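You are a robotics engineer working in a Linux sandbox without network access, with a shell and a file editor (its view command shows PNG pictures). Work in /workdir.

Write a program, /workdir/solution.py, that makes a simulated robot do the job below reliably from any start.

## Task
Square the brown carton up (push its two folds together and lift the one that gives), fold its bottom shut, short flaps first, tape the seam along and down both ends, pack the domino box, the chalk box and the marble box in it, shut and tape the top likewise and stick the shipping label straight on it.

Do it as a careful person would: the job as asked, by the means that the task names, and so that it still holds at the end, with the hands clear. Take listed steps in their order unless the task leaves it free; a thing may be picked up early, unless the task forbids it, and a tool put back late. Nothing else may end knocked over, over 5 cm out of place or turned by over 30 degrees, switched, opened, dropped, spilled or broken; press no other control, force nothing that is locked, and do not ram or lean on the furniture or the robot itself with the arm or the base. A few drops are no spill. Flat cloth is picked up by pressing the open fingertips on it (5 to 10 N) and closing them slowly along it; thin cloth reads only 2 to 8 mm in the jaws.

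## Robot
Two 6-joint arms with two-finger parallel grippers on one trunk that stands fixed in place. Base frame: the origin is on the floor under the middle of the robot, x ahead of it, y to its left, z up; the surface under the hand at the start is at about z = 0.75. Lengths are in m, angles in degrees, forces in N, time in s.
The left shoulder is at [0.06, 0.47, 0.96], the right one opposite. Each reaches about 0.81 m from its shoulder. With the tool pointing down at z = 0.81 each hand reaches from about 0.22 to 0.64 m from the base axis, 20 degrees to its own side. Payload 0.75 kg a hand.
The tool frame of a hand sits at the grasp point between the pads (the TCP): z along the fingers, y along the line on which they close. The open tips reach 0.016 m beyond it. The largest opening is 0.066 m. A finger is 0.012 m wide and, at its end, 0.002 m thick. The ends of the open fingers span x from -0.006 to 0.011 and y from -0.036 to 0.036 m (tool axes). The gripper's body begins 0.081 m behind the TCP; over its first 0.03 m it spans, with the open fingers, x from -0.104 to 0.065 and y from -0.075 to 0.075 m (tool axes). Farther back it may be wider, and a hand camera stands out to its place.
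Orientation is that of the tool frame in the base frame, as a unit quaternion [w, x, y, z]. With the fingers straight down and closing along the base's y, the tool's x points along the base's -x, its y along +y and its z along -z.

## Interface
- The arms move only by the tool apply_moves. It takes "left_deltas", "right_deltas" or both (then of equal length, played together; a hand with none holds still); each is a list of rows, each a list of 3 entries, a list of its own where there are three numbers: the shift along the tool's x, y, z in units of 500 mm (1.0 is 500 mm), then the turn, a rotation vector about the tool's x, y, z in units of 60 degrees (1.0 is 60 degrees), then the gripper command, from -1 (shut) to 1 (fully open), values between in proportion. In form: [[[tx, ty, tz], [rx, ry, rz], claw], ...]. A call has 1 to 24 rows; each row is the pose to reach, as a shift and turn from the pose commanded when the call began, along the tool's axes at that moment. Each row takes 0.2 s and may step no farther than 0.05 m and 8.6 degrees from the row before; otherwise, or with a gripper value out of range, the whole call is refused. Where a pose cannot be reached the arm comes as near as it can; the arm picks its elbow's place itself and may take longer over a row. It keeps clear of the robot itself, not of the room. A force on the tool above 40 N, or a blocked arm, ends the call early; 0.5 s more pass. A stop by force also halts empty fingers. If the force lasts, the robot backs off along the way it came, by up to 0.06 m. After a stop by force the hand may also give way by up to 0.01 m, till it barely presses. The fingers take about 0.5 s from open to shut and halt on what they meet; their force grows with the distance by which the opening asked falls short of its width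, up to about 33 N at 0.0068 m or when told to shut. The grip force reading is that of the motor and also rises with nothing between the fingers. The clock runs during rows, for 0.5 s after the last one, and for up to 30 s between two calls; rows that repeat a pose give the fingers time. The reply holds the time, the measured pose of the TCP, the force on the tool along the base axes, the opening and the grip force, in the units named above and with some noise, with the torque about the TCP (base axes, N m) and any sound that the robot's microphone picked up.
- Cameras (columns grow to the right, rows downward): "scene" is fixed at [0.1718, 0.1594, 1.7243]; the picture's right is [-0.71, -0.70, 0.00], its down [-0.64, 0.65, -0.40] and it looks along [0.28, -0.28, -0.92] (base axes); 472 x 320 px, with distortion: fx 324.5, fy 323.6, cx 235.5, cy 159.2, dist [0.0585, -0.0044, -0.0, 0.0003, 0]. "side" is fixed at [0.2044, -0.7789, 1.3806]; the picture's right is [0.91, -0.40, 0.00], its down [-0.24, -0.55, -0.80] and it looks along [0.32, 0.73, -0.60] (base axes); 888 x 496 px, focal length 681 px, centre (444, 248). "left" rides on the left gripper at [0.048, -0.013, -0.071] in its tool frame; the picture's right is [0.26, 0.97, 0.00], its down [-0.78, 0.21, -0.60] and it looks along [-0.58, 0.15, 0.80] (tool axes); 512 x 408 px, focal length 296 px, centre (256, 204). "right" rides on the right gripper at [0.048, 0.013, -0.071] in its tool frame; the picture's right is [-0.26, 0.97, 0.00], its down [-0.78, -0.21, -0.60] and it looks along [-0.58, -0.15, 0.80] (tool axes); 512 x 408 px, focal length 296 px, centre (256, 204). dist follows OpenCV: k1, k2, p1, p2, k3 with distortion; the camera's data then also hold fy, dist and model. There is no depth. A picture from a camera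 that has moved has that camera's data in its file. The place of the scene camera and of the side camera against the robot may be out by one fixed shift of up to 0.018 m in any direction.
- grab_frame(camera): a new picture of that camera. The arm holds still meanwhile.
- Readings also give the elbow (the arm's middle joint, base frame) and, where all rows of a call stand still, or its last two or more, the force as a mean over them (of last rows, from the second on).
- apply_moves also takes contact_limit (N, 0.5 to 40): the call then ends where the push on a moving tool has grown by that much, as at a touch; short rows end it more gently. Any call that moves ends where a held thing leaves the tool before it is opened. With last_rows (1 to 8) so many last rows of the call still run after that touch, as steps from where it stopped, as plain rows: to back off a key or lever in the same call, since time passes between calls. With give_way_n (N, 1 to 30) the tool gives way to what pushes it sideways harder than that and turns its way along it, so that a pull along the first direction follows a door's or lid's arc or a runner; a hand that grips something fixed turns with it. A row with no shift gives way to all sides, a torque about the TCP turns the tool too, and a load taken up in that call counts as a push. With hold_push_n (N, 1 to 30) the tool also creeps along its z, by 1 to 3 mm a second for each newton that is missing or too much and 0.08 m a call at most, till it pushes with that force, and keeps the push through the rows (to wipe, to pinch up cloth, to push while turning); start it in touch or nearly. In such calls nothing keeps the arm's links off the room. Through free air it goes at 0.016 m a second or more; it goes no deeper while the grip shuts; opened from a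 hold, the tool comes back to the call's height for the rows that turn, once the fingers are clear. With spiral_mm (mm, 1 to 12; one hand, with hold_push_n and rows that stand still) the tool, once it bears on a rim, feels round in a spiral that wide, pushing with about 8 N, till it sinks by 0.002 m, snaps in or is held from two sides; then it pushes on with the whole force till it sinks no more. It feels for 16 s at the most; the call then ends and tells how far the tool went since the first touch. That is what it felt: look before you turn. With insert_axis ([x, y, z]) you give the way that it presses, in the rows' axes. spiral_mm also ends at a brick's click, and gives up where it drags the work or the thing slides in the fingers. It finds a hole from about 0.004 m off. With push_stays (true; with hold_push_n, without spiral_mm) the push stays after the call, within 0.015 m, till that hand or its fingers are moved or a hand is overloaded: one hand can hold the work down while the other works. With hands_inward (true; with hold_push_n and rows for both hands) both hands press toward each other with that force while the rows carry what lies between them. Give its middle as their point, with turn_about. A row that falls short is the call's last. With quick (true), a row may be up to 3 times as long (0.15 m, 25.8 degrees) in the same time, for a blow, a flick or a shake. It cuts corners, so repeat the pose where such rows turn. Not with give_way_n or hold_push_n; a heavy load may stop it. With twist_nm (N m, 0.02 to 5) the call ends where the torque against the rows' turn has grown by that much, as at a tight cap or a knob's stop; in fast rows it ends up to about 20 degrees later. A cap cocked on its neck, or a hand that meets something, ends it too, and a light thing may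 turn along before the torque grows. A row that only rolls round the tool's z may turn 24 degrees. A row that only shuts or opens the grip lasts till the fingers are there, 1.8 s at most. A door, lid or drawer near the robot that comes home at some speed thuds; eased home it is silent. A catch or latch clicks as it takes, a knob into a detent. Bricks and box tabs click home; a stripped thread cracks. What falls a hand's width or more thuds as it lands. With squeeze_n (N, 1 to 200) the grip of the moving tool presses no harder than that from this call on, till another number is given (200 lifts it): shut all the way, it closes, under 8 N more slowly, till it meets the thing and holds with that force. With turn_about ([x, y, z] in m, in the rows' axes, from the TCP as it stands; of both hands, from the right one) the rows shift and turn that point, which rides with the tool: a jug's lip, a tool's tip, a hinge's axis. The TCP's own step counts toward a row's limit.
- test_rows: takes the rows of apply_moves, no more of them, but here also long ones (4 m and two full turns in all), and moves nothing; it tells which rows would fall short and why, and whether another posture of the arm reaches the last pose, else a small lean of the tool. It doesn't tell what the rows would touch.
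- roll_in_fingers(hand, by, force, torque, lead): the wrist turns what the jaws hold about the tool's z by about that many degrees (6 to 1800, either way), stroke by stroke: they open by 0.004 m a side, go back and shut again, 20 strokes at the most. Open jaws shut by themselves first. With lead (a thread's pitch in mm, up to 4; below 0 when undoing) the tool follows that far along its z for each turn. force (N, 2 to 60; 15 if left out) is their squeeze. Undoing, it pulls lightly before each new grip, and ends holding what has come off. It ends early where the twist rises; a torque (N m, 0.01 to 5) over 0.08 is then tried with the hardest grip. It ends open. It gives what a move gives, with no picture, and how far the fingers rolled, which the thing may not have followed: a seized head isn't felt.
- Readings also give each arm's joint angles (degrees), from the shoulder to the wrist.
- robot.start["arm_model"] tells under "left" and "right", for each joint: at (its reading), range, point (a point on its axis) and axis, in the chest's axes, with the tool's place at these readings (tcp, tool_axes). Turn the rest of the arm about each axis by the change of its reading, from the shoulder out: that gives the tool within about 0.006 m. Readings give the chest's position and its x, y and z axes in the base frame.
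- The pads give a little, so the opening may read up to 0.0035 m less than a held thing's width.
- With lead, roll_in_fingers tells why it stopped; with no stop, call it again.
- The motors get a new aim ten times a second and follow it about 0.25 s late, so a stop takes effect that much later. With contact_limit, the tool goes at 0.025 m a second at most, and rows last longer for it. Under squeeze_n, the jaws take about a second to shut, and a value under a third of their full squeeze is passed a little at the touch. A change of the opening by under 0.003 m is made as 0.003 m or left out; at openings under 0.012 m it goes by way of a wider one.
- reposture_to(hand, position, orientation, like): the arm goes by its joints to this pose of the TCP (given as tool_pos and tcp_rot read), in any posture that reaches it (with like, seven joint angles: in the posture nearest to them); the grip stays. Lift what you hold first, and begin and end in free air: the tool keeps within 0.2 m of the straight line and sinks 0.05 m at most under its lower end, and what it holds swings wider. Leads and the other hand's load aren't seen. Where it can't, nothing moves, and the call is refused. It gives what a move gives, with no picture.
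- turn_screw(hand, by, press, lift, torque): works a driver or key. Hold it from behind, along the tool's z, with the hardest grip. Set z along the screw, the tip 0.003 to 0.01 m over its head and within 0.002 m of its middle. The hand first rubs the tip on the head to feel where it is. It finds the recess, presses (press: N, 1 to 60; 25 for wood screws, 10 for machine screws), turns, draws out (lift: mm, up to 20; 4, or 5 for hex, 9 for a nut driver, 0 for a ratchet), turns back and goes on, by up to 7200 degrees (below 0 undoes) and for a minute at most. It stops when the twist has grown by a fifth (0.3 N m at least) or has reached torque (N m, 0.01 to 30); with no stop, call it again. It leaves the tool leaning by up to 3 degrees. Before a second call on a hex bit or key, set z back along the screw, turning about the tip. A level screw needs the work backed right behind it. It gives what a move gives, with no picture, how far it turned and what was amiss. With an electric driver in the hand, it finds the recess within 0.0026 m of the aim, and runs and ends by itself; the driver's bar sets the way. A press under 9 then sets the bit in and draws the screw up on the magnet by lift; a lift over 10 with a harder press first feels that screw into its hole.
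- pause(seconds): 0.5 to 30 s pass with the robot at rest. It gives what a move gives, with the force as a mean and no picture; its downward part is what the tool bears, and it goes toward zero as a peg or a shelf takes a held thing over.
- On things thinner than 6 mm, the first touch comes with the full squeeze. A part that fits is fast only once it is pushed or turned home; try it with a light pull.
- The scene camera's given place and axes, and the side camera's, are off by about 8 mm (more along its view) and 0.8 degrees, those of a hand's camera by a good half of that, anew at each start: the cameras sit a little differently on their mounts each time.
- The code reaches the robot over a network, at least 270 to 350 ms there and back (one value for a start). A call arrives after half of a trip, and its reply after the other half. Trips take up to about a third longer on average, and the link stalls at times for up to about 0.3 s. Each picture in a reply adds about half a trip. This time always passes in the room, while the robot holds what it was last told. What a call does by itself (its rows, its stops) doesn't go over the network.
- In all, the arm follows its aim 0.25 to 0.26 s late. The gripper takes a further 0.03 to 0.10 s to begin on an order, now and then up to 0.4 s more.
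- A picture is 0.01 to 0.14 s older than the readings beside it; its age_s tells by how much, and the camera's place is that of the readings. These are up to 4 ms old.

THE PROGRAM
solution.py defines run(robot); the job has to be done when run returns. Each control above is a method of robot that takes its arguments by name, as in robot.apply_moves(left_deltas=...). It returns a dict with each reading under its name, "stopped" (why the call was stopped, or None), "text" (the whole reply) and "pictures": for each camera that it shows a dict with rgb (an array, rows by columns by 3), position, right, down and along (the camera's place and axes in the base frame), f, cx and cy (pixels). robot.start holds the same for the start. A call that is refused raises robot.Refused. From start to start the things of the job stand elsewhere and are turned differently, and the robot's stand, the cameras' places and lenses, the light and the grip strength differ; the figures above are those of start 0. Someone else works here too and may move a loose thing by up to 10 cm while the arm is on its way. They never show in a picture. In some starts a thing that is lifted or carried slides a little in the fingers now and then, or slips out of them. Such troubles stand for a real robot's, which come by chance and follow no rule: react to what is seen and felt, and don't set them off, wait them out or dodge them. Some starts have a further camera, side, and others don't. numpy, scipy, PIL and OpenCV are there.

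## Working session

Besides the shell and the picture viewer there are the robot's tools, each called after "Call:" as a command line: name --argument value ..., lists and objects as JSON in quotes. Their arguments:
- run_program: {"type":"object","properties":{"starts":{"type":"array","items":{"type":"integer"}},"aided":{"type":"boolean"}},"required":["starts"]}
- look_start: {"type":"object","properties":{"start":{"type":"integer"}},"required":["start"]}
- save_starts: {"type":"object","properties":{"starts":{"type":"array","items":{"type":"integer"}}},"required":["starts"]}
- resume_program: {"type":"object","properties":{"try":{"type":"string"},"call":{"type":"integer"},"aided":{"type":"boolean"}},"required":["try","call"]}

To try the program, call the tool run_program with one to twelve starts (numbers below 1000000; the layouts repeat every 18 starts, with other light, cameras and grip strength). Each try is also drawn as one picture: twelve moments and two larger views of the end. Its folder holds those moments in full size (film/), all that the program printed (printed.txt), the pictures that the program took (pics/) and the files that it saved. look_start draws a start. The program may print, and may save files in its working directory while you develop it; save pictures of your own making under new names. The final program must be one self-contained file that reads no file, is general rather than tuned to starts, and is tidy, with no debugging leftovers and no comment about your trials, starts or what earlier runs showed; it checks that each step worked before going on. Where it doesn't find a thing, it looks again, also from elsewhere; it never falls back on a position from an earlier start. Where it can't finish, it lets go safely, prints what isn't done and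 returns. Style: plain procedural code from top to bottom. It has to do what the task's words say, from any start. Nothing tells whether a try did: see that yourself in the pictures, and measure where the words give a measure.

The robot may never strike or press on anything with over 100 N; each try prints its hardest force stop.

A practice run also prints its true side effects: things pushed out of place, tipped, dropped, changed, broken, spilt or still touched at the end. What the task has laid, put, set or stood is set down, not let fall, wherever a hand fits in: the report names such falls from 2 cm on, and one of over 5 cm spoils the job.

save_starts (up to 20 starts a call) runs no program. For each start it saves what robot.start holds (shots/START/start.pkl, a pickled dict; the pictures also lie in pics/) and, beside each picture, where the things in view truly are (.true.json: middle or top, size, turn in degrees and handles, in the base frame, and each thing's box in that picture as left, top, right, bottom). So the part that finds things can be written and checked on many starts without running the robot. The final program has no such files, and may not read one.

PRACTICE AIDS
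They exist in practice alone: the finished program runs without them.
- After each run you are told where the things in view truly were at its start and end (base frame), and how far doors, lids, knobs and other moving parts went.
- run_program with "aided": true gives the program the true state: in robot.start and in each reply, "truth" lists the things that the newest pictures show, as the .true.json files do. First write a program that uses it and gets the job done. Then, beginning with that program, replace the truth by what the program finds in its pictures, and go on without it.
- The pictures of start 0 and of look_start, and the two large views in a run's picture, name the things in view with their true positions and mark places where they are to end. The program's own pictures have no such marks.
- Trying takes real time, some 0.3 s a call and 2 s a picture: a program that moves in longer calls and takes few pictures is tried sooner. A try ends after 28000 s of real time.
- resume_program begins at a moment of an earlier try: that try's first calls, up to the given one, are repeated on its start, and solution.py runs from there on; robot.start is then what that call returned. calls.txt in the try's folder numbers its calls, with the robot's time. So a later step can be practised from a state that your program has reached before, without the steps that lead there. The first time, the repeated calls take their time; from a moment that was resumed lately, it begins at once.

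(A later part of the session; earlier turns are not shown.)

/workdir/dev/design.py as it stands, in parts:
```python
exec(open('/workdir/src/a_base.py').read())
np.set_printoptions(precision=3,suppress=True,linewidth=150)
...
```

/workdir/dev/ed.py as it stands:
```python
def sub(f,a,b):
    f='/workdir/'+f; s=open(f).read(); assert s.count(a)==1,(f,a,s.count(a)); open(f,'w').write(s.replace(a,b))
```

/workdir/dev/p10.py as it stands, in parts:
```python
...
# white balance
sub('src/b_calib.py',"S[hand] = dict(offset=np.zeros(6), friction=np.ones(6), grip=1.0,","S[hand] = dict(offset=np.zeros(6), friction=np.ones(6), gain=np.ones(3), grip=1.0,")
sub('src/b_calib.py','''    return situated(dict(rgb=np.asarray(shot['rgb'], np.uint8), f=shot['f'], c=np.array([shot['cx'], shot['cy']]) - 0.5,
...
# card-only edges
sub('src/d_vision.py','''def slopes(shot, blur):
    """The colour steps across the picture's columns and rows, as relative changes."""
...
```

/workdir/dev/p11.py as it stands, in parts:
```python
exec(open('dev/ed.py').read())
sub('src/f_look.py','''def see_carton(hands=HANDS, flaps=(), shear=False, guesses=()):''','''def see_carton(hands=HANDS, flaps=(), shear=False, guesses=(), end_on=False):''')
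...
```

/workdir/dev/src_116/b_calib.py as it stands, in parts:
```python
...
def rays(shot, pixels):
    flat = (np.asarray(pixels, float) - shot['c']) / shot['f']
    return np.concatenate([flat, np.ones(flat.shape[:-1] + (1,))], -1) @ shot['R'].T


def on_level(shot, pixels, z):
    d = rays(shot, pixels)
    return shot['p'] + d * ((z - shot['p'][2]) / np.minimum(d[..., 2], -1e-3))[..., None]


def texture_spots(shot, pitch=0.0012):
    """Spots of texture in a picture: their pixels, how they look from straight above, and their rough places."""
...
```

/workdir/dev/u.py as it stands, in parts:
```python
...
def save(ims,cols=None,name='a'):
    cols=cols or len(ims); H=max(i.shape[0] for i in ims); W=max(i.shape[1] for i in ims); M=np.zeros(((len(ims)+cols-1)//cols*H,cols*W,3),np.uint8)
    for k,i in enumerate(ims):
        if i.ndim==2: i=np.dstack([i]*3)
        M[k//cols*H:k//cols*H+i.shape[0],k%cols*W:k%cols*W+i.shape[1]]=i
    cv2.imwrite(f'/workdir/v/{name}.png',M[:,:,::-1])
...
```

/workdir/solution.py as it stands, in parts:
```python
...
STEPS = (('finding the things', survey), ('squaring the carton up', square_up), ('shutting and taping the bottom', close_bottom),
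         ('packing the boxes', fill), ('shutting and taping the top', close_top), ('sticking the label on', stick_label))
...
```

```bash
cd /workdir; cat src/j_tape.py
```

```text
# ---------------------------------------------------------------- taping

GRIP = np.array([-0.083, -0.0255, 0.022])       # where the lying gun is gripped
NOSE = np.array([0.104, -0.067, 0])             # the corner on which it is tipped up
GUN_MIDDLE = np.array([-0.01, -0.017, 0.029])
GUN_WAY = np.array([(-10, -12, 115, 90, 55, 130), (-5, -12, 115, 90, 20, 90), (0, -12, 90, 45, 16, 45), (0, -12, 74, 0, 16, 0),
                    (0, -12, 106, 0, -16, 0), (0, -12, 95, -85, -40, 88.0)])        # turns the wrist over, the gun on edge
GUN_LEAN = 8        # the hand leans on the handle so that its camera sees the handle's end
ROLL_FACE = np.array([0.0015, 0.003, 0.052])
GUN_EDGES = np.concatenate([        # what that camera sees of the held gun: the roll, the handle, its foot and the plate
    ring_edges(ROLL_FACE, 0.0556, 16, 165, 230), ring_edges(ROLL_FACE, 0.0392, 8, 165, 230),
    ring_edges((0.0017, 0.0029, 0.048), 0.0382, 7, 165, 225),
    line_edges((-0.0604, -0.0147, 0.0185), (-0.063, -0.0126, 0.0368), (-0.0692, -0.0138, 0.0407), (-0.1095, -0.0149, 0.0422), piece=0.005),
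    line_edges((-0.1095, -0.0149, 0.0422), (-0.186, -0.0146, 0.042), piece=0.01),
    line_edges((-0.095, -0.0352, 0.03), (-0.178, -0.0353, 0.031), piece=0.01),
    line_edges((-0.191, -0.018, 0.0422), (-0.191, -0.033, 0.0418), piece=0.004),
    line_edges((-0.0575, -0.0138, 0.013), (-0.0575, -0.035, 0.013), piece=0.005),
    line_edges((-0.035, -0.0419, 0.0045), (-0.076, -0.0378, 0.0043), piece=0.005)])
END, TOP = LONG + CARD + 0.012, HIGH + 0.014       # the roller's middle on an end wall and on the top


def gun_axes(tilt, t):
    """The axes of the upright gun whose nose points down and by `tilt` toward t, the way that it tapes."""
    return axes_zx(np.cross(Z, t), t * sind(tilt) - Z * cosd(tilt))


def gun_in_hand(x):
    """The gun's place in the right hand when its handle is shifted by x[:3] and turned by x[3:] in the jaws."""
    R = turn(x[3:]) @ np.diag([1.0, -1, -1])
    return x[:3] - R @ GRIP, R


def hold_gun(x):
    """Note how the gun sits in the right hand."""
    p, R = gun_in_hand(x)
    S['right'].update(seat=x, held=(p, R), point=p + R @ ROLLER, load=p + SHAPES['gun'][0][::3, 0] @ R.T)


def amber(shot):
    """How well each pixel agrees with the tape's colour, which is deeper than the card's."""
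    return coloured(shot, WOOD) * (cv2.cvtColor(shot['rgb'], cv2.COLOR_RGB2HSV)[..., 1] > 100)


def see_gun():
    """See how far the hanging gun has slid and swung in the jaws since it was last seen."""
    def model(x, edges=GUN_EDGES):
        at, axes = gun_in_hand(x)
        return moved((edges, []), p + R @ at, R @ axes)

    def off_colour(x):
        radii = np.repeat((0.046, 0.053, 0.059, 0.066), 16)
        pixels = project(shot, model(x, ROLL_FACE + radii[:, None] * ([heading(a) for a in range(165, 229, 4)] * 4))[0])
        return np.abs(sample(tape, pixels)[:, 0] - (radii < 0.0556)) @ sample(free_view(shot), pixels)[:, 0]

    check(gap('right') > 0.015, 'the gun has slipped out of the hand')
    shot = dict(still_picture('right'), masks=[])
    p, R = shot['tool']
    tape = amber(shot)
    fits = [refine([shot], model, S['right']['seat'] + (slide, 0, deep, -1.5, -swung, 0), (0.0004, 0.0001, 0.0003, 0.2, 0.3, 0.15),
                   blurs=(4, 2.5, 1.6, 1)) for slide, deep, swung in product((-0.003, 0.003, 0.009), (-0.003, 0.001), (-1, 2, 5, 8))]
    x = max(fits, key=lambda fit: fit[2] - 1.5 * off_colour(fit[0]))[0]
    hold_gun(np.array([x[0] + 0.002, 0, x[2] + 0.002, 0, x[4], 0]))
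    S['right']['shut'] = gap('right')


def see_roller():
    """See from the left hand, which holds the seam, how far the tape on the gun's roller is to one side. Make up for that."""
    (_, t, w), (p, R), shot = seam(), pose('right'), still_picture('left')
    line = np.arange(-90, 91) / 1000
    pixels = project(shot, p + R @ S['right']['point'] + t * 0.012 + line[:, None, None] * w + np.outer(np.arange(0, 0.021, 0.004), Z))
    seen = sample(free_view(dict(shot, masks=shot['masks'][:2])), pixels)
    profile = ((sample(amber(shot), pixels) - 0.4) * seen).mean((1, 2))
    score = np.correlate(profile, np.r_[-np.ones(12), np.full(49, 0.5), -np.ones(12)], 'same') - 30 * np.abs(line)
    if score.max() > 8:
        hold_gun(S['right']['seat'] + np.r_[R.T @ w * line[np.argmax(score)], 0, 0, 0])
    S['roller'] = line[np.argmax(score)], score.max()


def with_gun(spot, point, axes):
    """The right hand's pose that brings a spot of the gun to a point."""
    p, R = S['right']['held']
    return (*placed(point, axes @ R.T, p + R @ spot), -1.0)


def tipping(x, roll, swing):
    """The right hand's poses from the gun lying at x to the gun in the air. It is too heavy to be lifted level."""
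    flat, t = about_z(x[YAW]), heading(x[YAW] + 180 - swing)
    first, last, nose = flat @ turn(X * roll), gun_axes(-62, t), x[:3] + flat @ NOSE
    poses = [with_gun(GRIP, x[:3] + flat @ GRIP, first)]
    for _, axes in between((nose, first), (nose, last), 16):
        poses.append(with_gun(NOSE, nose + Z * 0.01 * np.sqrt(1 - axes[2, 2] ** 2), axes))
    return poses + between(poses[-1], with_gun(NOSE, nose + Z * 0.15, gun_axes(-72, t)), 6)


def take_gun():
    """Pick the gun up and bring it over the table's far side. Gives where it lay and how it was taken."""
    def poses_of(option):
        poses = tipping(S['things']['gun'], *option)
        return [backed(poses[0], 0.1, 0.05)] + poses[::2]

    gripped = np.r_[np.zeros(4), GUN_LEAN, 0]
    options = [(abs(roll) / 20 + abs(swing - 30) / 60, (roll, swing)) for roll in (0, 6, 11) for swing in (0, 15, 30, 45, 60)]
    lay = []
    for _ in range(4):
        S['right']['held'] = gun_in_hand(gripped)
        option = reach_for('gun', 'right', lambda: options, poses_of)
        move(right=poses_of(option)[0])
        x = S['things'].pop('gun')
        poses = tipping(x, *option)
        lay.append((x, option))
        move(right=(*poses[0][:2], claw(0.05)), step=0.02, hold=1)
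        set_grip('right', -1, hold=4, squeeze_n=200)
        hold_gun(gripped)
        S['right']['squeeze'] = max(S['read']['right_grasp_force'], 15)
        if 0.015 < gap('right') < 0.028 and carry('right', poses[1:17]):
            S['right']['weight'] = Z * 4.5, S['right']['held'][1] @ (GUN_MIDDLE - GRIP)
            if carry('right', poses[17:]):
                way = [S['right']['aim'], *(GUN_WAY if S['right']['aim'][4] > 0 else GUN_WAY[-1:])]
                swing_joints('right', way[1:])
                return (*lay[0], way)
        empty('right')
        set_grip('right', claw(0.05))
        move(right=backed(aim('right'), 0.08, 0.05))
        S['things']['gun'] = x
        find('gun')
    raise Failed('the gun cannot be picked up')


def put_gun_back(x, option, way):
    swing_joints('right', way[::-1])
    poses = tipping(x, *option)[::-1]
    follow(right=poses[:7])
    empty('right')
    follow(right=poses[7:], hold=1)
    set_grip('right', claw(0.05), hold=3)
    S['things']['gun'] = x
    move(right=backed(poses[-1], 0.1, 0.05))


def rolling(near, up, tilt, push=0 * Z):
    """The right hand's pose with the gun's roller at this place from the carton's middle.

    A push across the gun prises the jaws apart and swings it to the left, and a trailing gun hangs to the right;
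    the hand makes up for all that."""
    middle, t, w = seam()
    roller, (lift, bearing) = middle + t * near + w * (S['aside'] + 0.003 * (-50 < tilt < -20)) + Z * up, S['right']['weight']
    p, R, grip = with_gun(ROLLER, roller, gun_axes(tilt, t))
    strain = (np.cross(roller - p, push) + np.cross(R @ bearing, lift)) @ w / S['right']['squeeze']
    twist = np.sign(strain) * np.interp(abs(strain), (0.02, 0.028, 0.035, 0.058), (0, 3, 8, 25))
    return p - w * 0.0003 * max(twist, 0), turn(w * twist) @ R, grip, push


def roll_to(near, up, tilt, push, step):
    """Roll to a place. The jaws' opening tells how far the gun has twisted in them; if that keeps the roller off, roll on."""
    middle, t, w = seam()
    target, way = rolling(near, up, tilt, push), unit(np.cross(w, push))
    for _ in range(3):
        move(right=target, step=step, hold=1)
        p, R = pose('right')
        twist = 3500 * (gap('right') - S['right']['shut']) * np.sign(push @ (t - Z / 2))
        miss = (middle + t * near + Z * up - p - turn(-w * twist) @ R @ S['right']['point']) @ way
        if abs(miss) < 0.017:
            return
        target = (target[0] + way * np.clip(0.7 * miss, -0.03, 0.03), *target[1:])


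def roll_tape(first, last, push):
    """Roll between two places with a growing push, and again harder till tape is heard to come off. Gives the last push."""
    for harder in (1, 1.22, 1.45):
        roll_to(*first, push * harder, 0.004)
        S['heard'] = ''
        roll_to(*last, push * harder * 1.16, 0.006)
        if 'rip' in S['heard'].rpartition('snap')[2]:
            return push * harder * 1.16
    return None


def end_push():
    """The roller's push on the far end: enough for the tape to take, and little enough for the jaws."""
    return seam()[1] * np.clip(0.19 * S['right']['squeeze'], 4, 4.8)


def start_tape():
    """Roll the tape up the far end and lead it over the corner. It takes only on the seam's line; False if it does not."""
    swing_joints('right', [inverse('right', *rolling(-END + 0.04, 0.13, 10)[:2], near=GUN_WAY[-1])])
    for _ in range(2):
        see_gun()
        move(right=rolling(-END + 0.04, TOP + 0.04, 14), hold=1)
        see_roller()
        move(right=rolling(-END - 0.022, TOP + 0.03, 14), step=0.02)
        move(right=rolling(-END - 0.014, -0.006, 14), step=0.02, hold=1)
        push = roll_tape((-END, -0.006, 14), (-END, 0.034, 14), end_push())
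        if push is not None:
            move(right=rolling(-END, TOP - 0.014, 14, push * 1.04), step=0.006)
            move(right=rolling(-END - 0.004, TOP + 0.022, 14), step=0.008, hold=1)
            see_gun()
            move(right=rolling(-END, TOP + 0.024, 8), step=0.008)
            move(right=rolling(-END + 0.032, TOP + 0.016, -10), step=0.012, hold=1)
            see_roller()
            move(right=rolling(-END + 0.032, TOP + 0.012, -10), step=0.004)
            move(right=rolling(-END + 0.032, TOP, -10, -Z * 7.5), step=0.004, hold=1)
            longer = pose('right')[0][2] - aim('right')[0][2]
            hold_gun(S['right']['seat'] + np.eye(6)[0] * longer * (longer > 0.007))
            return True
        move(right=rolling(-END - 0.02, TOP + 0.05, 14), step=0.008)
    return False


def cut_tape():
    """Lead the tape round the near corner, roll down that end and tip the gun till its blade cuts."""
    roll_to(END, TOP, -40, S['right']['push'], 0.005)
    move(right=rolling(END + 0.008, TOP + 0.004, -43), step=0.008)
    move(right=rolling(END + 0.018, TOP, -54), step=0.012)
    move(right=rolling(END + 0.014, TOP - 0.036, -54), step=0.008, hold=1)
    push = roll_tape((END, TOP - 0.035, -54), (END, -0.008, -54), -end_push())
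    S['heard'] = ''
    for tilt in (-48, -42, -36, -30, -24):
        if push is not None and 'snap' not in S['heard']:
            move(right=rolling(END, -0.008, tilt, push * 0.9), step=0.008, hold=1)
    move(right=rolling(END + 0.04, 0, -30), step=0.008, hold=1)
    move(right=rolling(END + 0.02, 0.12, -25))


def lay_tape():
    """Roll the tape up the far end, along the seam and down the near end. The left hand lets go once the tape holds."""
    _, t, w = seam()
    if not start_tape() or roll_tape((-END + 0.032, TOP, -10), (-0.025, TOP, -18), -Z * 7.5) is None:
        return shift('right', Z * 0.1)
    lift_off('left', Z * 0.05 + w * 0.06 + t * 0.02)
    try:
        press('left', [pressing(0, 0.06, R) for R in from_left((9, 20, 32, -5), (49, 57))])
    except Failed:
        shift('right', Z * 0.1)
    else:
        roll_tape((-0.025, TOP, -18), (END - 0.028, TOP, -35), -Z * 7.5)
        cut_tape()
    lift_off('left', Z * 0.1 + w * 0.1)
    park('left')


def tape_shown(shots, points, normal):
    """How much deeper the colour is at points of the seam's line, on both its sides, than on the card beside them."""
    spots = points[:, None, None] + np.outer((-0.052, -0.044, -0.007, 0.007, 0.044, 0.052), seam()[2])[:, None]
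    best = np.full(len(points), -np.inf)
    for shot in shots:
        level, pixels = np.log(cv2.blur(shot['rgb'], (3, 3)).astype(np.float32) + 10), project(shot, spots[:, :, 0])
        depth = sample(level[..., 0] - level[..., 2], pixels)[..., 0]
        seen = sample(free_view(shot), pixels).min((1, 2)) * (unit(shot['p'] - points.mean(0)) @ normal > 0.25)
        best = np.maximum(best, np.where(seen > 0, depth[:, 2:4].min(1) - np.median(depth[:, [0, 1, 4, 5]], 1), -np.inf))
    return best


def taped():
    """Whether the tape lies on all of the seam and down both ends."""
    shots = see_carton()
    middle, t, w = seam()
    shown = []
    for hand, out in (('left', t), ('right', -t)):
        points = middle + out * (LONG + CARD) + np.outer((0.022, 0.03, 0.038), Z)
        shots.append(look(hand, np.vstack([points - w * 0.06, points + w * 0.06]), 0.25, 50, out))
        shown.append(tape_shown(shots, points, out))
    shown.append(tape_shown(shots, middle + Z * (HIGH + 0.002) + np.outer(np.linspace(-0.1, 0.1, 21), t), Z))
    return (np.concatenate(shown) > 0.12).all()


def tape_seam():
    """Tape the seam of the flaps that the left hand holds down, and again where the tape does not show all along."""
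    for S['aside'] in (0, 0, -0.005, 0.005):
        if not S['left']['push'].any():
            hold_seam()
        see_carton(['right'])
        taken = take_gun()
        try:
            lay_tape()
        finally:
            put_gun_back(*taken)
        if not S['left']['push'].any() and taped():
            return
    raise Failed('the tape does not lie along all of the seam')


def close_end():
    """Fold the carton's upper end shut and tape it."""
    shut_flaps()
    tape_seam()
```

```bash
cd /workdir; python - <<'E'
exec(open('dev/ed.py').read())
sub('src/b_calib.py','''def on_level(shot, pixels, z):
    d = rays(shot, pixels)
    return shot['p'] + d * ((z - shot['p'][2]) / np.minimum(d[..., 2], -1e-3))[..., None]


''','')
s=open('src/d_vision.py').read(); print(s.count('trials')); open('src/d_vision.py','w').write(s.replace('trials','guesses'))
s=open('src/a_base.py').read()
open('src/a_base.py','w').write('''"""Set a carton up, tape its bottom, pack three boxes in it, tape its top and label it.

The arms and cameras are calibrated from pictures of the table. Things are found by fitting their edges to pictures,
and are looked at again before and after each step. The job's steps are listed in STEPS, at the end.
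"""
''' + s)
E
grep -n "trials" src/*.py; bash dev/final.sh; cp solution.py dev/final_v1.py; md5sum solution.py
```

```text
4
2457 solution.py
36122b9e5d2b559a2b3a81d3c4b7ed0a  solution.py
```

Call:
run_program --starts '[201,214,227,240,253,266]'

```text
start 201: the program ran to its end; ended at 1219 s after 567 calls; force stops 0; side effects: none; picture: runs/121_start201/film.png
truly, at the start (base frame, m): brown carton middle [0.429, -0.058, 0.752], turned -98.0 degrees; domino box middle [0.393, 0.176, 0.773], turned -86.0 degrees; brown carton inside top [0.384, -0.052, 0.828], turned -98.0 degrees; chalk box middle [0.485, 0.162, 0.77], turned -79.0 degrees; marble box middle [0.477, 0.272, 0.778], turned -75.0 degrees; shipping label middle [0.606, 0.201, 0.831], turned -83.0 degrees; brown carton back bottom flap middle [0.32, -0.194, 0.761], turned to 0.0 degrees (shut 90.0, open 0.0); brown carton front bottom flap middle [0.341, -0.046, 0.752], turned to 0.0 degrees (shut 90.0, open 0.0); brown carton left bottom flap middle [0.349, -0.011, 0.758], turned to 0.0 degrees (shut 90.0, open 0.0); brown carton back wall middle [0.408, -0.206, 0.761], turned to 178.0 degrees (shut 90.0, open 0.0); brown carton left wall middle [0.433, -0.023, 0.758], turned to 2.0 degrees (shut 90.0, open 0.0); brown carton back top flap middle [0.496, -0.219, 0.761], turned to 0.0 degrees (shut 90.0, open 0.0); brown carton front top flap middle [0.517, -0.07, 0.752], turned to 0.0 degrees (shut 90.0, open 0.0); brown carton left top flap middle [0.518, -0.035, 0.758], turned to 0.0 degrees (shut 90.0, open 0.0); black packing board middle [0.503, 0.224, 0.753], turned -83.0 degrees; label feeder middle [0.632, 0.204, 0.793], turned -83.0 degrees
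truly, at the end (base frame, m): brown carton middle [0.422, -0.083, 0.802], turned -22.0 degrees; domino box middle [0.366, -0.142, 0.774], turned 158.0 degrees; brown carton inside top [0.394, -0.154, 0.758], turned -22.0 degrees; chalk box middle [0.364, -0.142, 0.805], turned -22.0 degrees; marble box middle [0.464, -0.183, 0.78], turned -112.0 degrees; shipping label middle [0.406, -0.124, 0.855], turned -109.0 degrees; brown carton back top flap middle [0.382, -0.191, 0.853], turned to 90.2 degrees (shut 90.0, open 0.0); brown carton back wall middle [0.368, -0.227, 0.802], turned to 91.4 degrees (shut 90.0, open 0.0); brown carton left top flap middle [0.327, -0.126, 0.849], turned to 89.9 degrees (shut 90.0, open 0.0); brown carton right top flap middle [0.463, -0.183, 0.849], turned to 89.9 degrees (shut 90.0, open 0.0); brown carton front top flap middle [0.408, -0.118, 0.853], turned to 90.2 degrees (shut 90.0, open 0.0); red tape gun middle [0.47, -0.451, 0.785], turned 10.0 degrees; brown carton left wall middle [0.291, -0.113, 0.802], turned to 88.6 degrees (shut 90.0, open 0.0); brown carton back bottom flap middle [0.382, -0.191, 0.752], turned to 90.0 degrees (shut 90.0, open 0.0); green side board middle [0.463, -0.469, 0.753], turned -90.0 degrees; brown carton right wall middle [0.499, -0.196, 0.802], turned to 88.6 degrees (shut 90.0, open 0.0)
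truly, parts that move: brown carton back bottom flap turns from 90 (shut) to 0 (open) degrees: 0 at the start, -2.8 to 90.3 on the way, 90 at the end; brown carton front bottom flap turns from 90 (shut) to 0 (open) degrees: 0 at the start, -1.5 to 90.4 on the way, 90 at the end; brown carton left bottom flap turns from 90 (shut) to 0 (open) degrees: 0 at the start, 0 to 106.1 on the way, 89.7 at the end; brown carton back wall turns from 90 (shut) to 0 (open) degrees: 178 at the start, 47.5 to 178 on the way, 91.4 at the end; brown carton left wall turns from 90 (shut) to 0 (open) degrees: 2 at the start, 2 to 132.5 on the way, 88.6 at the end; brown carton back top flap turns from 90 (shut) to 0 (open) degrees: 0 at the start, -66.8 to 90.3 on the way, 90.2 at the end; brown carton front top flap turns from 90 (shut) to 0 (open) degrees: 0 at the start, -60.3 to 90.3 on the way, 90.2 at the end; brown carton left top flap turns from 90 (shut) to 0 (open) degrees: 0 at the start, 0 to 103.6 on the way, 89.9 at the end
The carton is packed, taped and labelled.

start 214: the program ran to its end; ended at 1306 s after 580 calls; force stops 0; side effects: none; picture: runs/121_start214/film.png
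truly, at the start (base frame, m): brown carton middle [0.348, -0.093, 0.752], turned -94.0 degrees; domino box middle [0.339, 0.163, 0.773], turned -93.0 degrees; brown carton inside top [0.304, -0.089, 0.828], turned -94.0 degrees; chalk box middle [0.429, 0.138, 0.77], turned -86.0 degrees; marble box middle [0.434, 0.248, 0.778], turned -82.0 degrees; shipping label middle [0.554, 0.164, 0.831], turned -90.0 degrees; black packing board middle [0.454, 0.198, 0.753], turned -90.0 degrees; brown carton left wall middle [0.351, -0.058, 0.758], turned to 2.0 degrees (shut 90.0, open 0.0); brown carton front bottom flap middle [0.26, -0.086, 0.752], turned to 0.0 degrees (shut 90.0, open 0.0); brown carton left bottom flap middle [0.266, -0.051, 0.758], turned to 0.0 degrees (shut 90.0, open 0.0); brown carton back wall middle [0.337, -0.242, 0.761], turned to 178.0 degrees (shut 90.0, open 0.0); brown carton back bottom flap middle [0.248, -0.235, 0.761], turned to 0.0 degrees (shut 90.0, open 0.0); brown carton left top flap middle [0.435, -0.064, 0.758], turned to 0.0 degrees (shut 90.0, open 0.0); brown carton front top flap middle [0.437, -0.099, 0.752], turned to 0.0 degrees (shut 90.0, open 0.0); brown carton back top flap middle [0.426, -0.249, 0.761], turned to 0.0 degrees (shut 90.0, open 0.0); label feeder middle [0.58, 0.164, 0.793], turned -90.0 degrees
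truly, at the end (base frame, m): brown carton middle [0.424, -0.087, 0.802], turned -23.0 degrees; domino box middle [0.365, -0.144, 0.774], turned 158.0 degrees; brown carton inside top [0.395, -0.158, 0.758], turned -23.0 degrees; chalk box middle [0.363, -0.143, 0.805], turned -23.0 degrees; marble box middle [0.461, -0.185, 0.78], turned -22.0 degrees; shipping label middle [0.403, -0.127, 0.855], turned -112.0 degrees; brown carton back top flap middle [0.376, -0.192, 0.853], turned to 90.3 degrees (shut 90.0, open 0.0); brown carton back wall middle [0.361, -0.227, 0.802], turned to 88.4 degrees (shut 90.0, open 0.0); red tape gun middle [0.379, -0.495, 0.785], turned 13.0 degrees; brown carton left top flap middle [0.324, -0.13, 0.849], turned to 90.0 degrees (shut 90.0, open 0.0); brown carton right top flap middle [0.461, -0.184, 0.849], turned to 90.0 degrees (shut 90.0, open 0.0); green side board middle [0.379, -0.51, 0.753], turned -88.0 degrees; brown carton front top flap middle [0.41, -0.122, 0.853], turned to 90.3 degrees (shut 90.0, open 0.0); brown carton back bottom flap middle [0.376, -0.192, 0.752], turned to 90.0 degrees (shut 90.0, open 0.0); brown carton left wall middle [0.29, -0.114, 0.802], turned to 91.6 degrees (shut 90.0, open 0.0); brown carton right wall middle [0.496, -0.2, 0.802], turned to 91.6 degrees (shut 90.0, open 0.0)
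truly, parts that move: brown carton left wall turns from 90 (shut) to 0 (open) degrees: 2 at the start, 2 to 135 on the way, 91.6 at the end; brown carton front bottom flap turns from 90 (shut) to 0 (open) degrees: 0 at the start, 0 to 90.3 on the way, 90 at the end; brown carton left bottom flap turns from 90 (shut) to 0 (open) degrees: 0 at the start, 0 to 103.8 on the way, 89.7 at the end; brown carton back wall turns from 90 (shut) to 0 (open) degrees: 178 at the start, 45 to 178 on the way, 88.4 at the end; brown carton back bottom flap turns from 90 (shut) to 0 (open) degrees: 0 at the start, -2.8 to 90.3 on the way, 90 at the end; brown carton left top flap turns from 90 (shut) to 0 (open) degrees: 0 at the start, 0 to 103.5 on the way, 90 at the end; brown carton front top flap turns from 90 (shut) to 0 (open) degrees: 0 at the start, -58.3 to 90.3 on the way, 90.3 at the end; brown carton back top flap turns from 90 (shut) to 0 (open) degrees: 0 at the start, -65 to 90.3 on the way, 90.3 at the end
The carton is packed, taped and labelled.

start 227: the program ran to its end; ended at 1330 s after 624 calls; force stops 0; side effects: none; picture: runs/121_start227/film.png
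truly, at the start (base frame, m): brown carton middle [0.412, -0.141, 0.752], turned -81.0 degrees; domino box middle [0.375, 0.087, 0.773], turned -93.0 degrees; brown carton inside top [0.368, -0.148, 0.828], turned -81.0 degrees; chalk box middle [0.465, 0.061, 0.77], turned -86.0 degrees; marble box middle [0.471, 0.171, 0.778], turned -82.0 degrees; shipping label middle [0.59, 0.086, 0.831], turned -90.0 degrees; brown carton left bottom flap middle [0.322, -0.12, 0.758], turned to 0.0 degrees (shut 90.0, open 0.0); brown carton front bottom flap middle [0.324, -0.155, 0.752], turned to 0.0 degrees (shut 90.0, open 0.0); brown carton left wall middle [0.406, -0.107, 0.758], turned to 2.0 degrees (shut 90.0, open 0.0); black packing board middle [0.49, 0.121, 0.753], turned -90.0 degrees; brown carton back bottom flap middle [0.347, -0.303, 0.761], turned to 0.0 degrees (shut 90.0, open 0.0); brown carton back wall middle [0.435, -0.289, 0.761], turned to 178.0 degrees (shut 90.0, open 0.0); brown carton left top flap middle [0.49, -0.094, 0.758], turned to 0.0 degrees (shut 90.0, open 0.0); brown carton right bottom flap middle [0.356, -0.337, 0.754], turned to -0.0 degrees (shut 90.0, open 0.0); brown carton front top flap middle [0.499, -0.128, 0.752], turned to 0.0 degrees (shut 90.0, open 0.0); brown carton right wall middle [0.44, -0.324, 0.754], turned to 2.0 degrees (shut 90.0, open 0.0)
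truly, at the end (base frame, m): brown carton middle [0.357, -0.235, 0.802], turned 153.0 degrees; domino box middle [0.361, -0.149, 0.774], turned 153.0 degrees; brown carton inside top [0.392, -0.166, 0.758], turned 153.0 degrees; chalk box middle [0.362, -0.149, 0.805], turned -27.0 degrees; marble box middle [0.455, -0.201, 0.78], turned 152.0 degrees; shipping label middle [0.401, -0.137, 0.855], turned -116.0 degrees; brown carton front top flap middle [0.375, -0.201, 0.853], turned to 90.2 degrees (shut 90.0, open 0.0); brown carton right top flap middle [0.325, -0.13, 0.849], turned to 90.0 degrees (shut 90.0, open 0.0); brown carton left top flap middle [0.455, -0.2, 0.849], turned to 90.0 degrees (shut 90.0, open 0.0); brown carton back top flap middle [0.405, -0.129, 0.853], turned to 90.3 degrees (shut 90.0, open 0.0); brown carton front bottom flap middle [0.375, -0.201, 0.752], turned to 90.0 degrees (shut 90.0, open 0.0); brown carton right wall middle [0.29, -0.114, 0.802], turned to 87.7 degrees (shut 90.0, open 0.0); brown carton left wall middle [0.489, -0.216, 0.802], turned to 87.7 degrees (shut 90.0, open 0.0); brown carton right bottom flap middle [0.325, -0.13, 0.755], turned to 89.7 degrees (shut 90.0, open 0.0); brown carton left bottom flap middle [0.455, -0.2, 0.755], turned to 89.7 degrees (shut 90.0, open 0.0); brown carton back wall middle [0.422, -0.095, 0.802], turned to 92.3 degrees (shut 90.0, open 0.0)
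truly, parts that move: brown carton left bottom flap turns from 90 (shut) to 0 (open) degrees: 0 at the start, 0 to 105.5 on the way, 89.7 at the end; brown carton front bottom flap turns from 90 (shut) to 0 (open) degrees: 0 at the start, -2.3 to 90.3 on the way, 90 at the end; brown carton left wall turns from 90 (shut) to 0 (open) degrees: 2 at the start, 2 to 135 on the way, 87.7 at the end; brown carton back bottom flap turns from 90 (shut) to 0 (open) degrees: 0 at the start, -1.7 to 90.4 on the way, 90 at the end; brown carton back wall turns from 90 (shut) to 0 (open) degrees: 178 at the start, 45 to 178 on the way, 92.3 at the end; brown carton left top flap turns from 90 (shut) to 0 (open) degrees: 0 at the start, -0.6 to 103.3 on the way, 90 at the end; brown carton right bottom flap turns from 90 (shut) to 0 (open) degrees: -0 at the start, -0 to 104.1 on the way, 89.7 at the end; brown carton front top flap turns from 90 (shut) to 0 (open) degrees: 0 at the start, -63.9 to 90.3 on the way, 90.2 at the end
The carton is packed, taped and labelled.

start 240: the program ran to its end; ended at 1332 s after 595 calls; force stops 0; side effects: none; picture: runs/121_start240/film.png
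truly, at the start (base frame, m): brown carton middle [0.438, -0.065, 0.752], turned -86.0 degrees; domino box middle [0.583, 0.37, 0.773], turned 103.0 degrees; brown carton inside top [0.393, -0.068, 0.828], turned -86.0 degrees; chalk box middle [0.489, 0.37, 0.77], turned 110.0 degrees; marble box middle [0.514, 0.262, 0.778], turned 114.0 degrees; shipping label middle [0.375, 0.312, 0.831], turned 106.0 degrees; brown carton left bottom flap middle [0.351, -0.036, 0.758], turned to 0.0 degrees (shut 90.0, open 0.0); brown carton front bottom flap middle [0.349, -0.071, 0.752], turned to 0.0 degrees (shut 90.0, open 0.0); label feeder middle [0.35, 0.305, 0.793], turned 106.0 degrees; brown carton left wall middle [0.435, -0.03, 0.758], turned to 2.0 degrees (shut 90.0, open 0.0); brown carton back bottom flap middle [0.36, -0.221, 0.761], turned to 0.0 degrees (shut 90.0, open 0.0); brown carton right bottom flap middle [0.366, -0.256, 0.754], turned to -0.0 degrees (shut 90.0, open 0.0); brown carton back wall middle [0.448, -0.215, 0.761], turned to 178.0 degrees (shut 90.0, open 0.0); brown carton left top flap middle [0.52, -0.024, 0.758], turned to 0.0 degrees (shut 90.0, open 0.0); brown carton front top flap middle [0.526, -0.059, 0.752], turned to 0.0 degrees (shut 90.0, open 0.0); brown carton right wall middle [0.451, -0.25, 0.754], turned to 2.0 degrees (shut 90.0, open 0.0)
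truly, at the end (base frame, m): brown carton middle [0.417, -0.095, 0.802], turned -24.0 degrees; domino box middle [0.359, -0.151, 0.774], turned 156.0 degrees; brown carton inside top [0.386, -0.165, 0.758], turned -24.0 degrees; chalk box middle [0.36, -0.151, 0.805], turned -24.0 degrees; marble box middle [0.454, -0.196, 0.78], turned 66.0 degrees; shipping label middle [0.4, -0.138, 0.855], turned -112.0 degrees; label feeder middle [0.35, 0.305, 0.793], turned 105.0 degrees; brown carton back top flap middle [0.374, -0.202, 0.853], turned to 90.3 degrees (shut 90.0, open 0.0); brown carton back wall middle [0.359, -0.237, 0.802], turned to 91.8 degrees (shut 90.0, open 0.0); brown carton left top flap middle [0.321, -0.135, 0.849], turned to 90.0 degrees (shut 90.0, open 0.0); red tape gun middle [0.429, -0.454, 0.785], turned 15.0 degrees; brown carton right top flap middle [0.455, -0.197, 0.849], turned to 90.0 degrees (shut 90.0, open 0.0); green side board middle [0.421, -0.474, 0.753], turned -86.0 degrees; brown carton front top flap middle [0.402, -0.13, 0.853], turned to 90.3 degrees (shut 90.0, open 0.0); brown carton back bottom flap middle [0.374, -0.202, 0.752], turned to 90.0 degrees (shut 90.0, open 0.0); brown carton left wall middle [0.286, -0.121, 0.802], turned to 88.2 degrees (shut 90.0, open 0.0)
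truly, parts that move: brown carton left bottom flap turns from 90 (shut) to 0 (open) degrees: 0 at the start, 0 to 104.1 on the way, 89.7 at the end; brown carton front bottom flap turns from 90 (shut) to 0 (open) degrees: 0 at the start, -1.5 to 90.3 on the way, 90 at the end; brown carton left wall turns from 90 (shut) to 0 (open) degrees: 2 at the start, 2 to 132.2 on the way, 88.2 at the end; brown carton back bottom flap turns from 90 (shut) to 0 (open) degrees: 0 at the start, -1.7 to 90.3 on the way, 90 at the end; brown carton right bottom flap turns from 90 (shut) to 0 (open) degrees: -0 at the start, -0 to 103 on the way, 89.7 at the end; brown carton back wall turns from 90 (shut) to 0 (open) degrees: 178 at the start, 47.8 to 178 on the way, 91.8 at the end; brown carton left top flap turns from 90 (shut) to 0 (open) degrees: 0 at the start, 0 to 105.1 on the way, 90 at the end; brown carton front top flap turns from 90 (shut) to 0 (open) degrees: 0 at the start, -52.4 to 90.3 on the way, 90.3 at the end
The carton is packed, taped and labelled.

start 253: the program ran to its end; ended at 1328 s after 594 calls; force stops 0; side effects: none; picture: runs/121_start253/film.png
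truly, at the start (base frame, m): brown carton middle [0.362, -0.008, 0.752], turned -90.0 degrees; domino box middle [0.273, 0.247, 0.773], turned -98.0 degrees; brown carton inside top [0.317, -0.008, 0.828], turned -90.0 degrees; chalk box middle [0.361, 0.214, 0.77], turned -91.0 degrees; marble box middle [0.375, 0.323, 0.778], turned -87.0 degrees; shipping label middle [0.487, 0.228, 0.831], turned -95.0 degrees; brown carton left bottom flap middle [0.277, 0.027, 0.758], turned to 0.0 degrees (shut 90.0, open 0.0); brown carton front bottom flap middle [0.273, -0.009, 0.752], turned to 0.0 degrees (shut 90.0, open 0.0); black packing board middle [0.391, 0.271, 0.753], turned -95.0 degrees; brown carton left wall middle [0.362, 0.027, 0.758], turned to 2.0 degrees (shut 90.0, open 0.0); brown carton back bottom flap middle [0.274, -0.158, 0.761], turned to 0.0 degrees (shut 90.0, open 0.0); brown carton back wall middle [0.363, -0.158, 0.761], turned to 178.0 degrees (shut 90.0, open 0.0); label feeder middle [0.513, 0.226, 0.793], turned -95.0 degrees; brown carton left top flap middle [0.447, 0.027, 0.758], turned to 0.0 degrees (shut 90.0, open 0.0); brown carton front top flap middle [0.451, -0.008, 0.752], turned to 0.0 degrees (shut 90.0, open 0.0); brown carton back top flap middle [0.452, -0.158, 0.761], turned to 0.0 degrees (shut 90.0, open 0.0)
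truly, at the end (base frame, m): brown carton middle [0.423, -0.081, 0.802], turned -22.0 degrees; domino box middle [0.363, -0.139, 0.774], turned -22.0 degrees; brown carton inside top [0.394, -0.152, 0.758], turned -22.0 degrees; chalk box middle [0.36, -0.139, 0.805], turned -21.0 degrees; marble box middle [0.464, -0.18, 0.78], turned -111.0 degrees; shipping label middle [0.402, -0.122, 0.855], turned -111.0 degrees; red tape gun middle [0.366, -0.388, 0.785], turned 7.0 degrees; brown carton back top flap middle [0.378, -0.187, 0.853], turned to 90.2 degrees (shut 90.0, open 0.0); brown carton back wall middle [0.363, -0.222, 0.802], turned to 89.1 degrees (shut 90.0, open 0.0); green side board middle [0.359, -0.403, 0.753], turned -90.0 degrees; brown carton left top flap middle [0.325, -0.125, 0.849], turned to 89.9 degrees (shut 90.0, open 0.0); black packing board middle [0.391, 0.271, 0.753], turned -95.0 degrees; brown carton right top flap middle [0.462, -0.178, 0.849], turned to 89.9 degrees (shut 90.0, open 0.0); brown carton front top flap middle [0.409, -0.116, 0.853], turned to 90.3 degrees (shut 90.0, open 0.0); brown carton left wall middle [0.289, -0.11, 0.802], turned to 90.9 degrees (shut 90.0, open 0.0); brown carton back bottom flap middle [0.378, -0.187, 0.752], turned to 90.0 degrees (shut 90.0, open 0.0)
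truly, parts that move: brown carton left bottom flap turns from 90 (shut) to 0 (open) degrees: 0 at the start, 0 to 108 on the way, 89.7 at the end; brown carton front bottom flap turns from 90 (shut) to 0 (open) degrees: 0 at the start, 0 to 90.4 on the way, 90 at the end; brown carton left wall turns from 90 (shut) to 0 (open) degrees: 2 at the start, 2 to 135 on the way, 90.9 at the end; brown carton back bottom flap turns from 90 (shut) to 0 (open) degrees: 0 at the start, -2.5 to 90.3 on the way, 90 at the end; brown carton back wall turns from 90 (shut) to 0 (open) degrees: 178 at the start, 45 to 178 on the way, 89.1 at the end; brown carton left top flap turns from 90 (shut) to 0 (open) degrees: 0 at the start, 0 to 106 on the way, 89.9 at the end; brown carton front top flap turns from 90 (shut) to 0 (open) degrees: 0 at the start, -57.9 to 90.3 on the way, 90.3 at the end; brown carton back top flap turns from 90 (shut) to 0 (open) degrees: 0 at the start, -65.7 to 90.3 on the way, 90.2 at the end
The carton is packed, taped and labelled.

start 266: the program ran to its end; ended at 1323 s after 593 calls; force stops 0; side effects: none; picture: runs/121_start266/film.png
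truly, at the start (base frame, m): brown carton middle [0.36, -0.139, 0.752], turned -84.0 degrees; domino box middle [0.324, 0.128, 0.773], turned -87.0 degrees; brown carton inside top [0.316, -0.143, 0.828], turned -84.0 degrees; chalk box middle [0.416, 0.112, 0.77], turned -80.0 degrees; marble box middle [0.41, 0.222, 0.778], turned -76.0 degrees; shipping label middle [0.538, 0.149, 0.831], turned -84.0 degrees; black packing board middle [0.435, 0.174, 0.753], turned -84.0 degrees; brown carton left wall middle [0.357, -0.104, 0.758], turned to 2.0 degrees (shut 90.0, open 0.0); brown carton left bottom flap middle [0.272, -0.112, 0.758], turned to 0.0 degrees (shut 90.0, open 0.0); brown carton front bottom flap middle [0.272, -0.148, 0.752], turned to 0.0 degrees (shut 90.0, open 0.0); brown carton left top flap middle [0.441, -0.095, 0.758], turned to 0.0 degrees (shut 90.0, open 0.0); brown carton back wall middle [0.375, -0.288, 0.761], turned to 178.0 degrees (shut 90.0, open 0.0); brown carton front top flap middle [0.449, -0.13, 0.752], turned to 0.0 degrees (shut 90.0, open 0.0); brown carton back bottom flap middle [0.287, -0.297, 0.761], turned to 0.0 degrees (shut 90.0, open 0.0); label feeder middle [0.564, 0.151, 0.793], turned -84.0 degrees; brown carton back top flap middle [0.464, -0.279, 0.761], turned to 0.0 degrees (shut 90.0, open 0.0)
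truly, at the end (base frame, m): brown carton middle [0.369, -0.23, 0.802], turned 158.0 degrees; domino box middle [0.365, -0.144, 0.774], turned 159.0 degrees; brown carton inside top [0.398, -0.158, 0.758], turned 158.0 degrees; chalk box middle [0.361, -0.143, 0.805], turned 158.0 degrees; marble box middle [0.465, -0.185, 0.78], turned -112.0 degrees; shipping label middle [0.405, -0.127, 0.855], turned -110.0 degrees; brown carton front top flap middle [0.383, -0.194, 0.853], turned to 90.3 degrees (shut 90.0, open 0.0); brown carton right top flap middle [0.327, -0.129, 0.849], turned to 90.0 degrees (shut 90.0, open 0.0); brown carton left top flap middle [0.463, -0.186, 0.849], turned to 90.0 degrees (shut 90.0, open 0.0); brown carton back top flap middle [0.406, -0.12, 0.853], turned to 90.3 degrees (shut 90.0, open 0.0); brown carton right wall middle [0.291, -0.116, 0.802], turned to 87.4 degrees (shut 90.0, open 0.0); brown carton front bottom flap middle [0.383, -0.194, 0.752], turned to 90.0 degrees (shut 90.0, open 0.0); red tape gun middle [0.42, -0.552, 0.785], turned 13.0 degrees; brown carton left wall middle [0.499, -0.198, 0.802], turned to 87.4 degrees (shut 90.0, open 0.0); green side board middle [0.415, -0.566, 0.753], turned -88.0 degrees; brown carton right bottom flap middle [0.327, -0.129, 0.755], turned to 89.7 degrees (shut 90.0, open 0.0)
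truly, parts that move: brown carton left wall turns from 90 (shut) to 0 (open) degrees: 2 at the start, 2 to 135 on the way, 87.4 at the end; brown carton left bottom flap turns from 90 (shut) to 0 (open) degrees: 0 at the start, 0 to 103 on the way, 89.7 at the end; brown carton front bottom flap turns from 90 (shut) to 0 (open) degrees: 0 at the start, -1.5 to 90.3 on the way, 90 at the end; brown carton left top flap turns from 90 (shut) to 0 (open) degrees: 0 at the start, 0 to 104 on the way, 90 at the end; brown carton back wall turns from 90 (shut) to 0 (open) degrees: 178 at the start, 45 to 178 on the way, 92.6 at the end; brown carton front top flap turns from 90 (shut) to 0 (open) degrees: 0 at the start, -66.6 to 90.3 on the way, 90.3 at the end; brown carton back bottom flap turns from 90 (shut) to 0 (open) degrees: 0 at the start, -1.5 to 90.3 on the way, 90 at the end; brown carton back top flap turns from 90 (shut) to 0 (open) degrees: 0 at the start, -58.7 to 90.3 on the way, 90.3 at the end
The carton is packed, taped and labelled.
```

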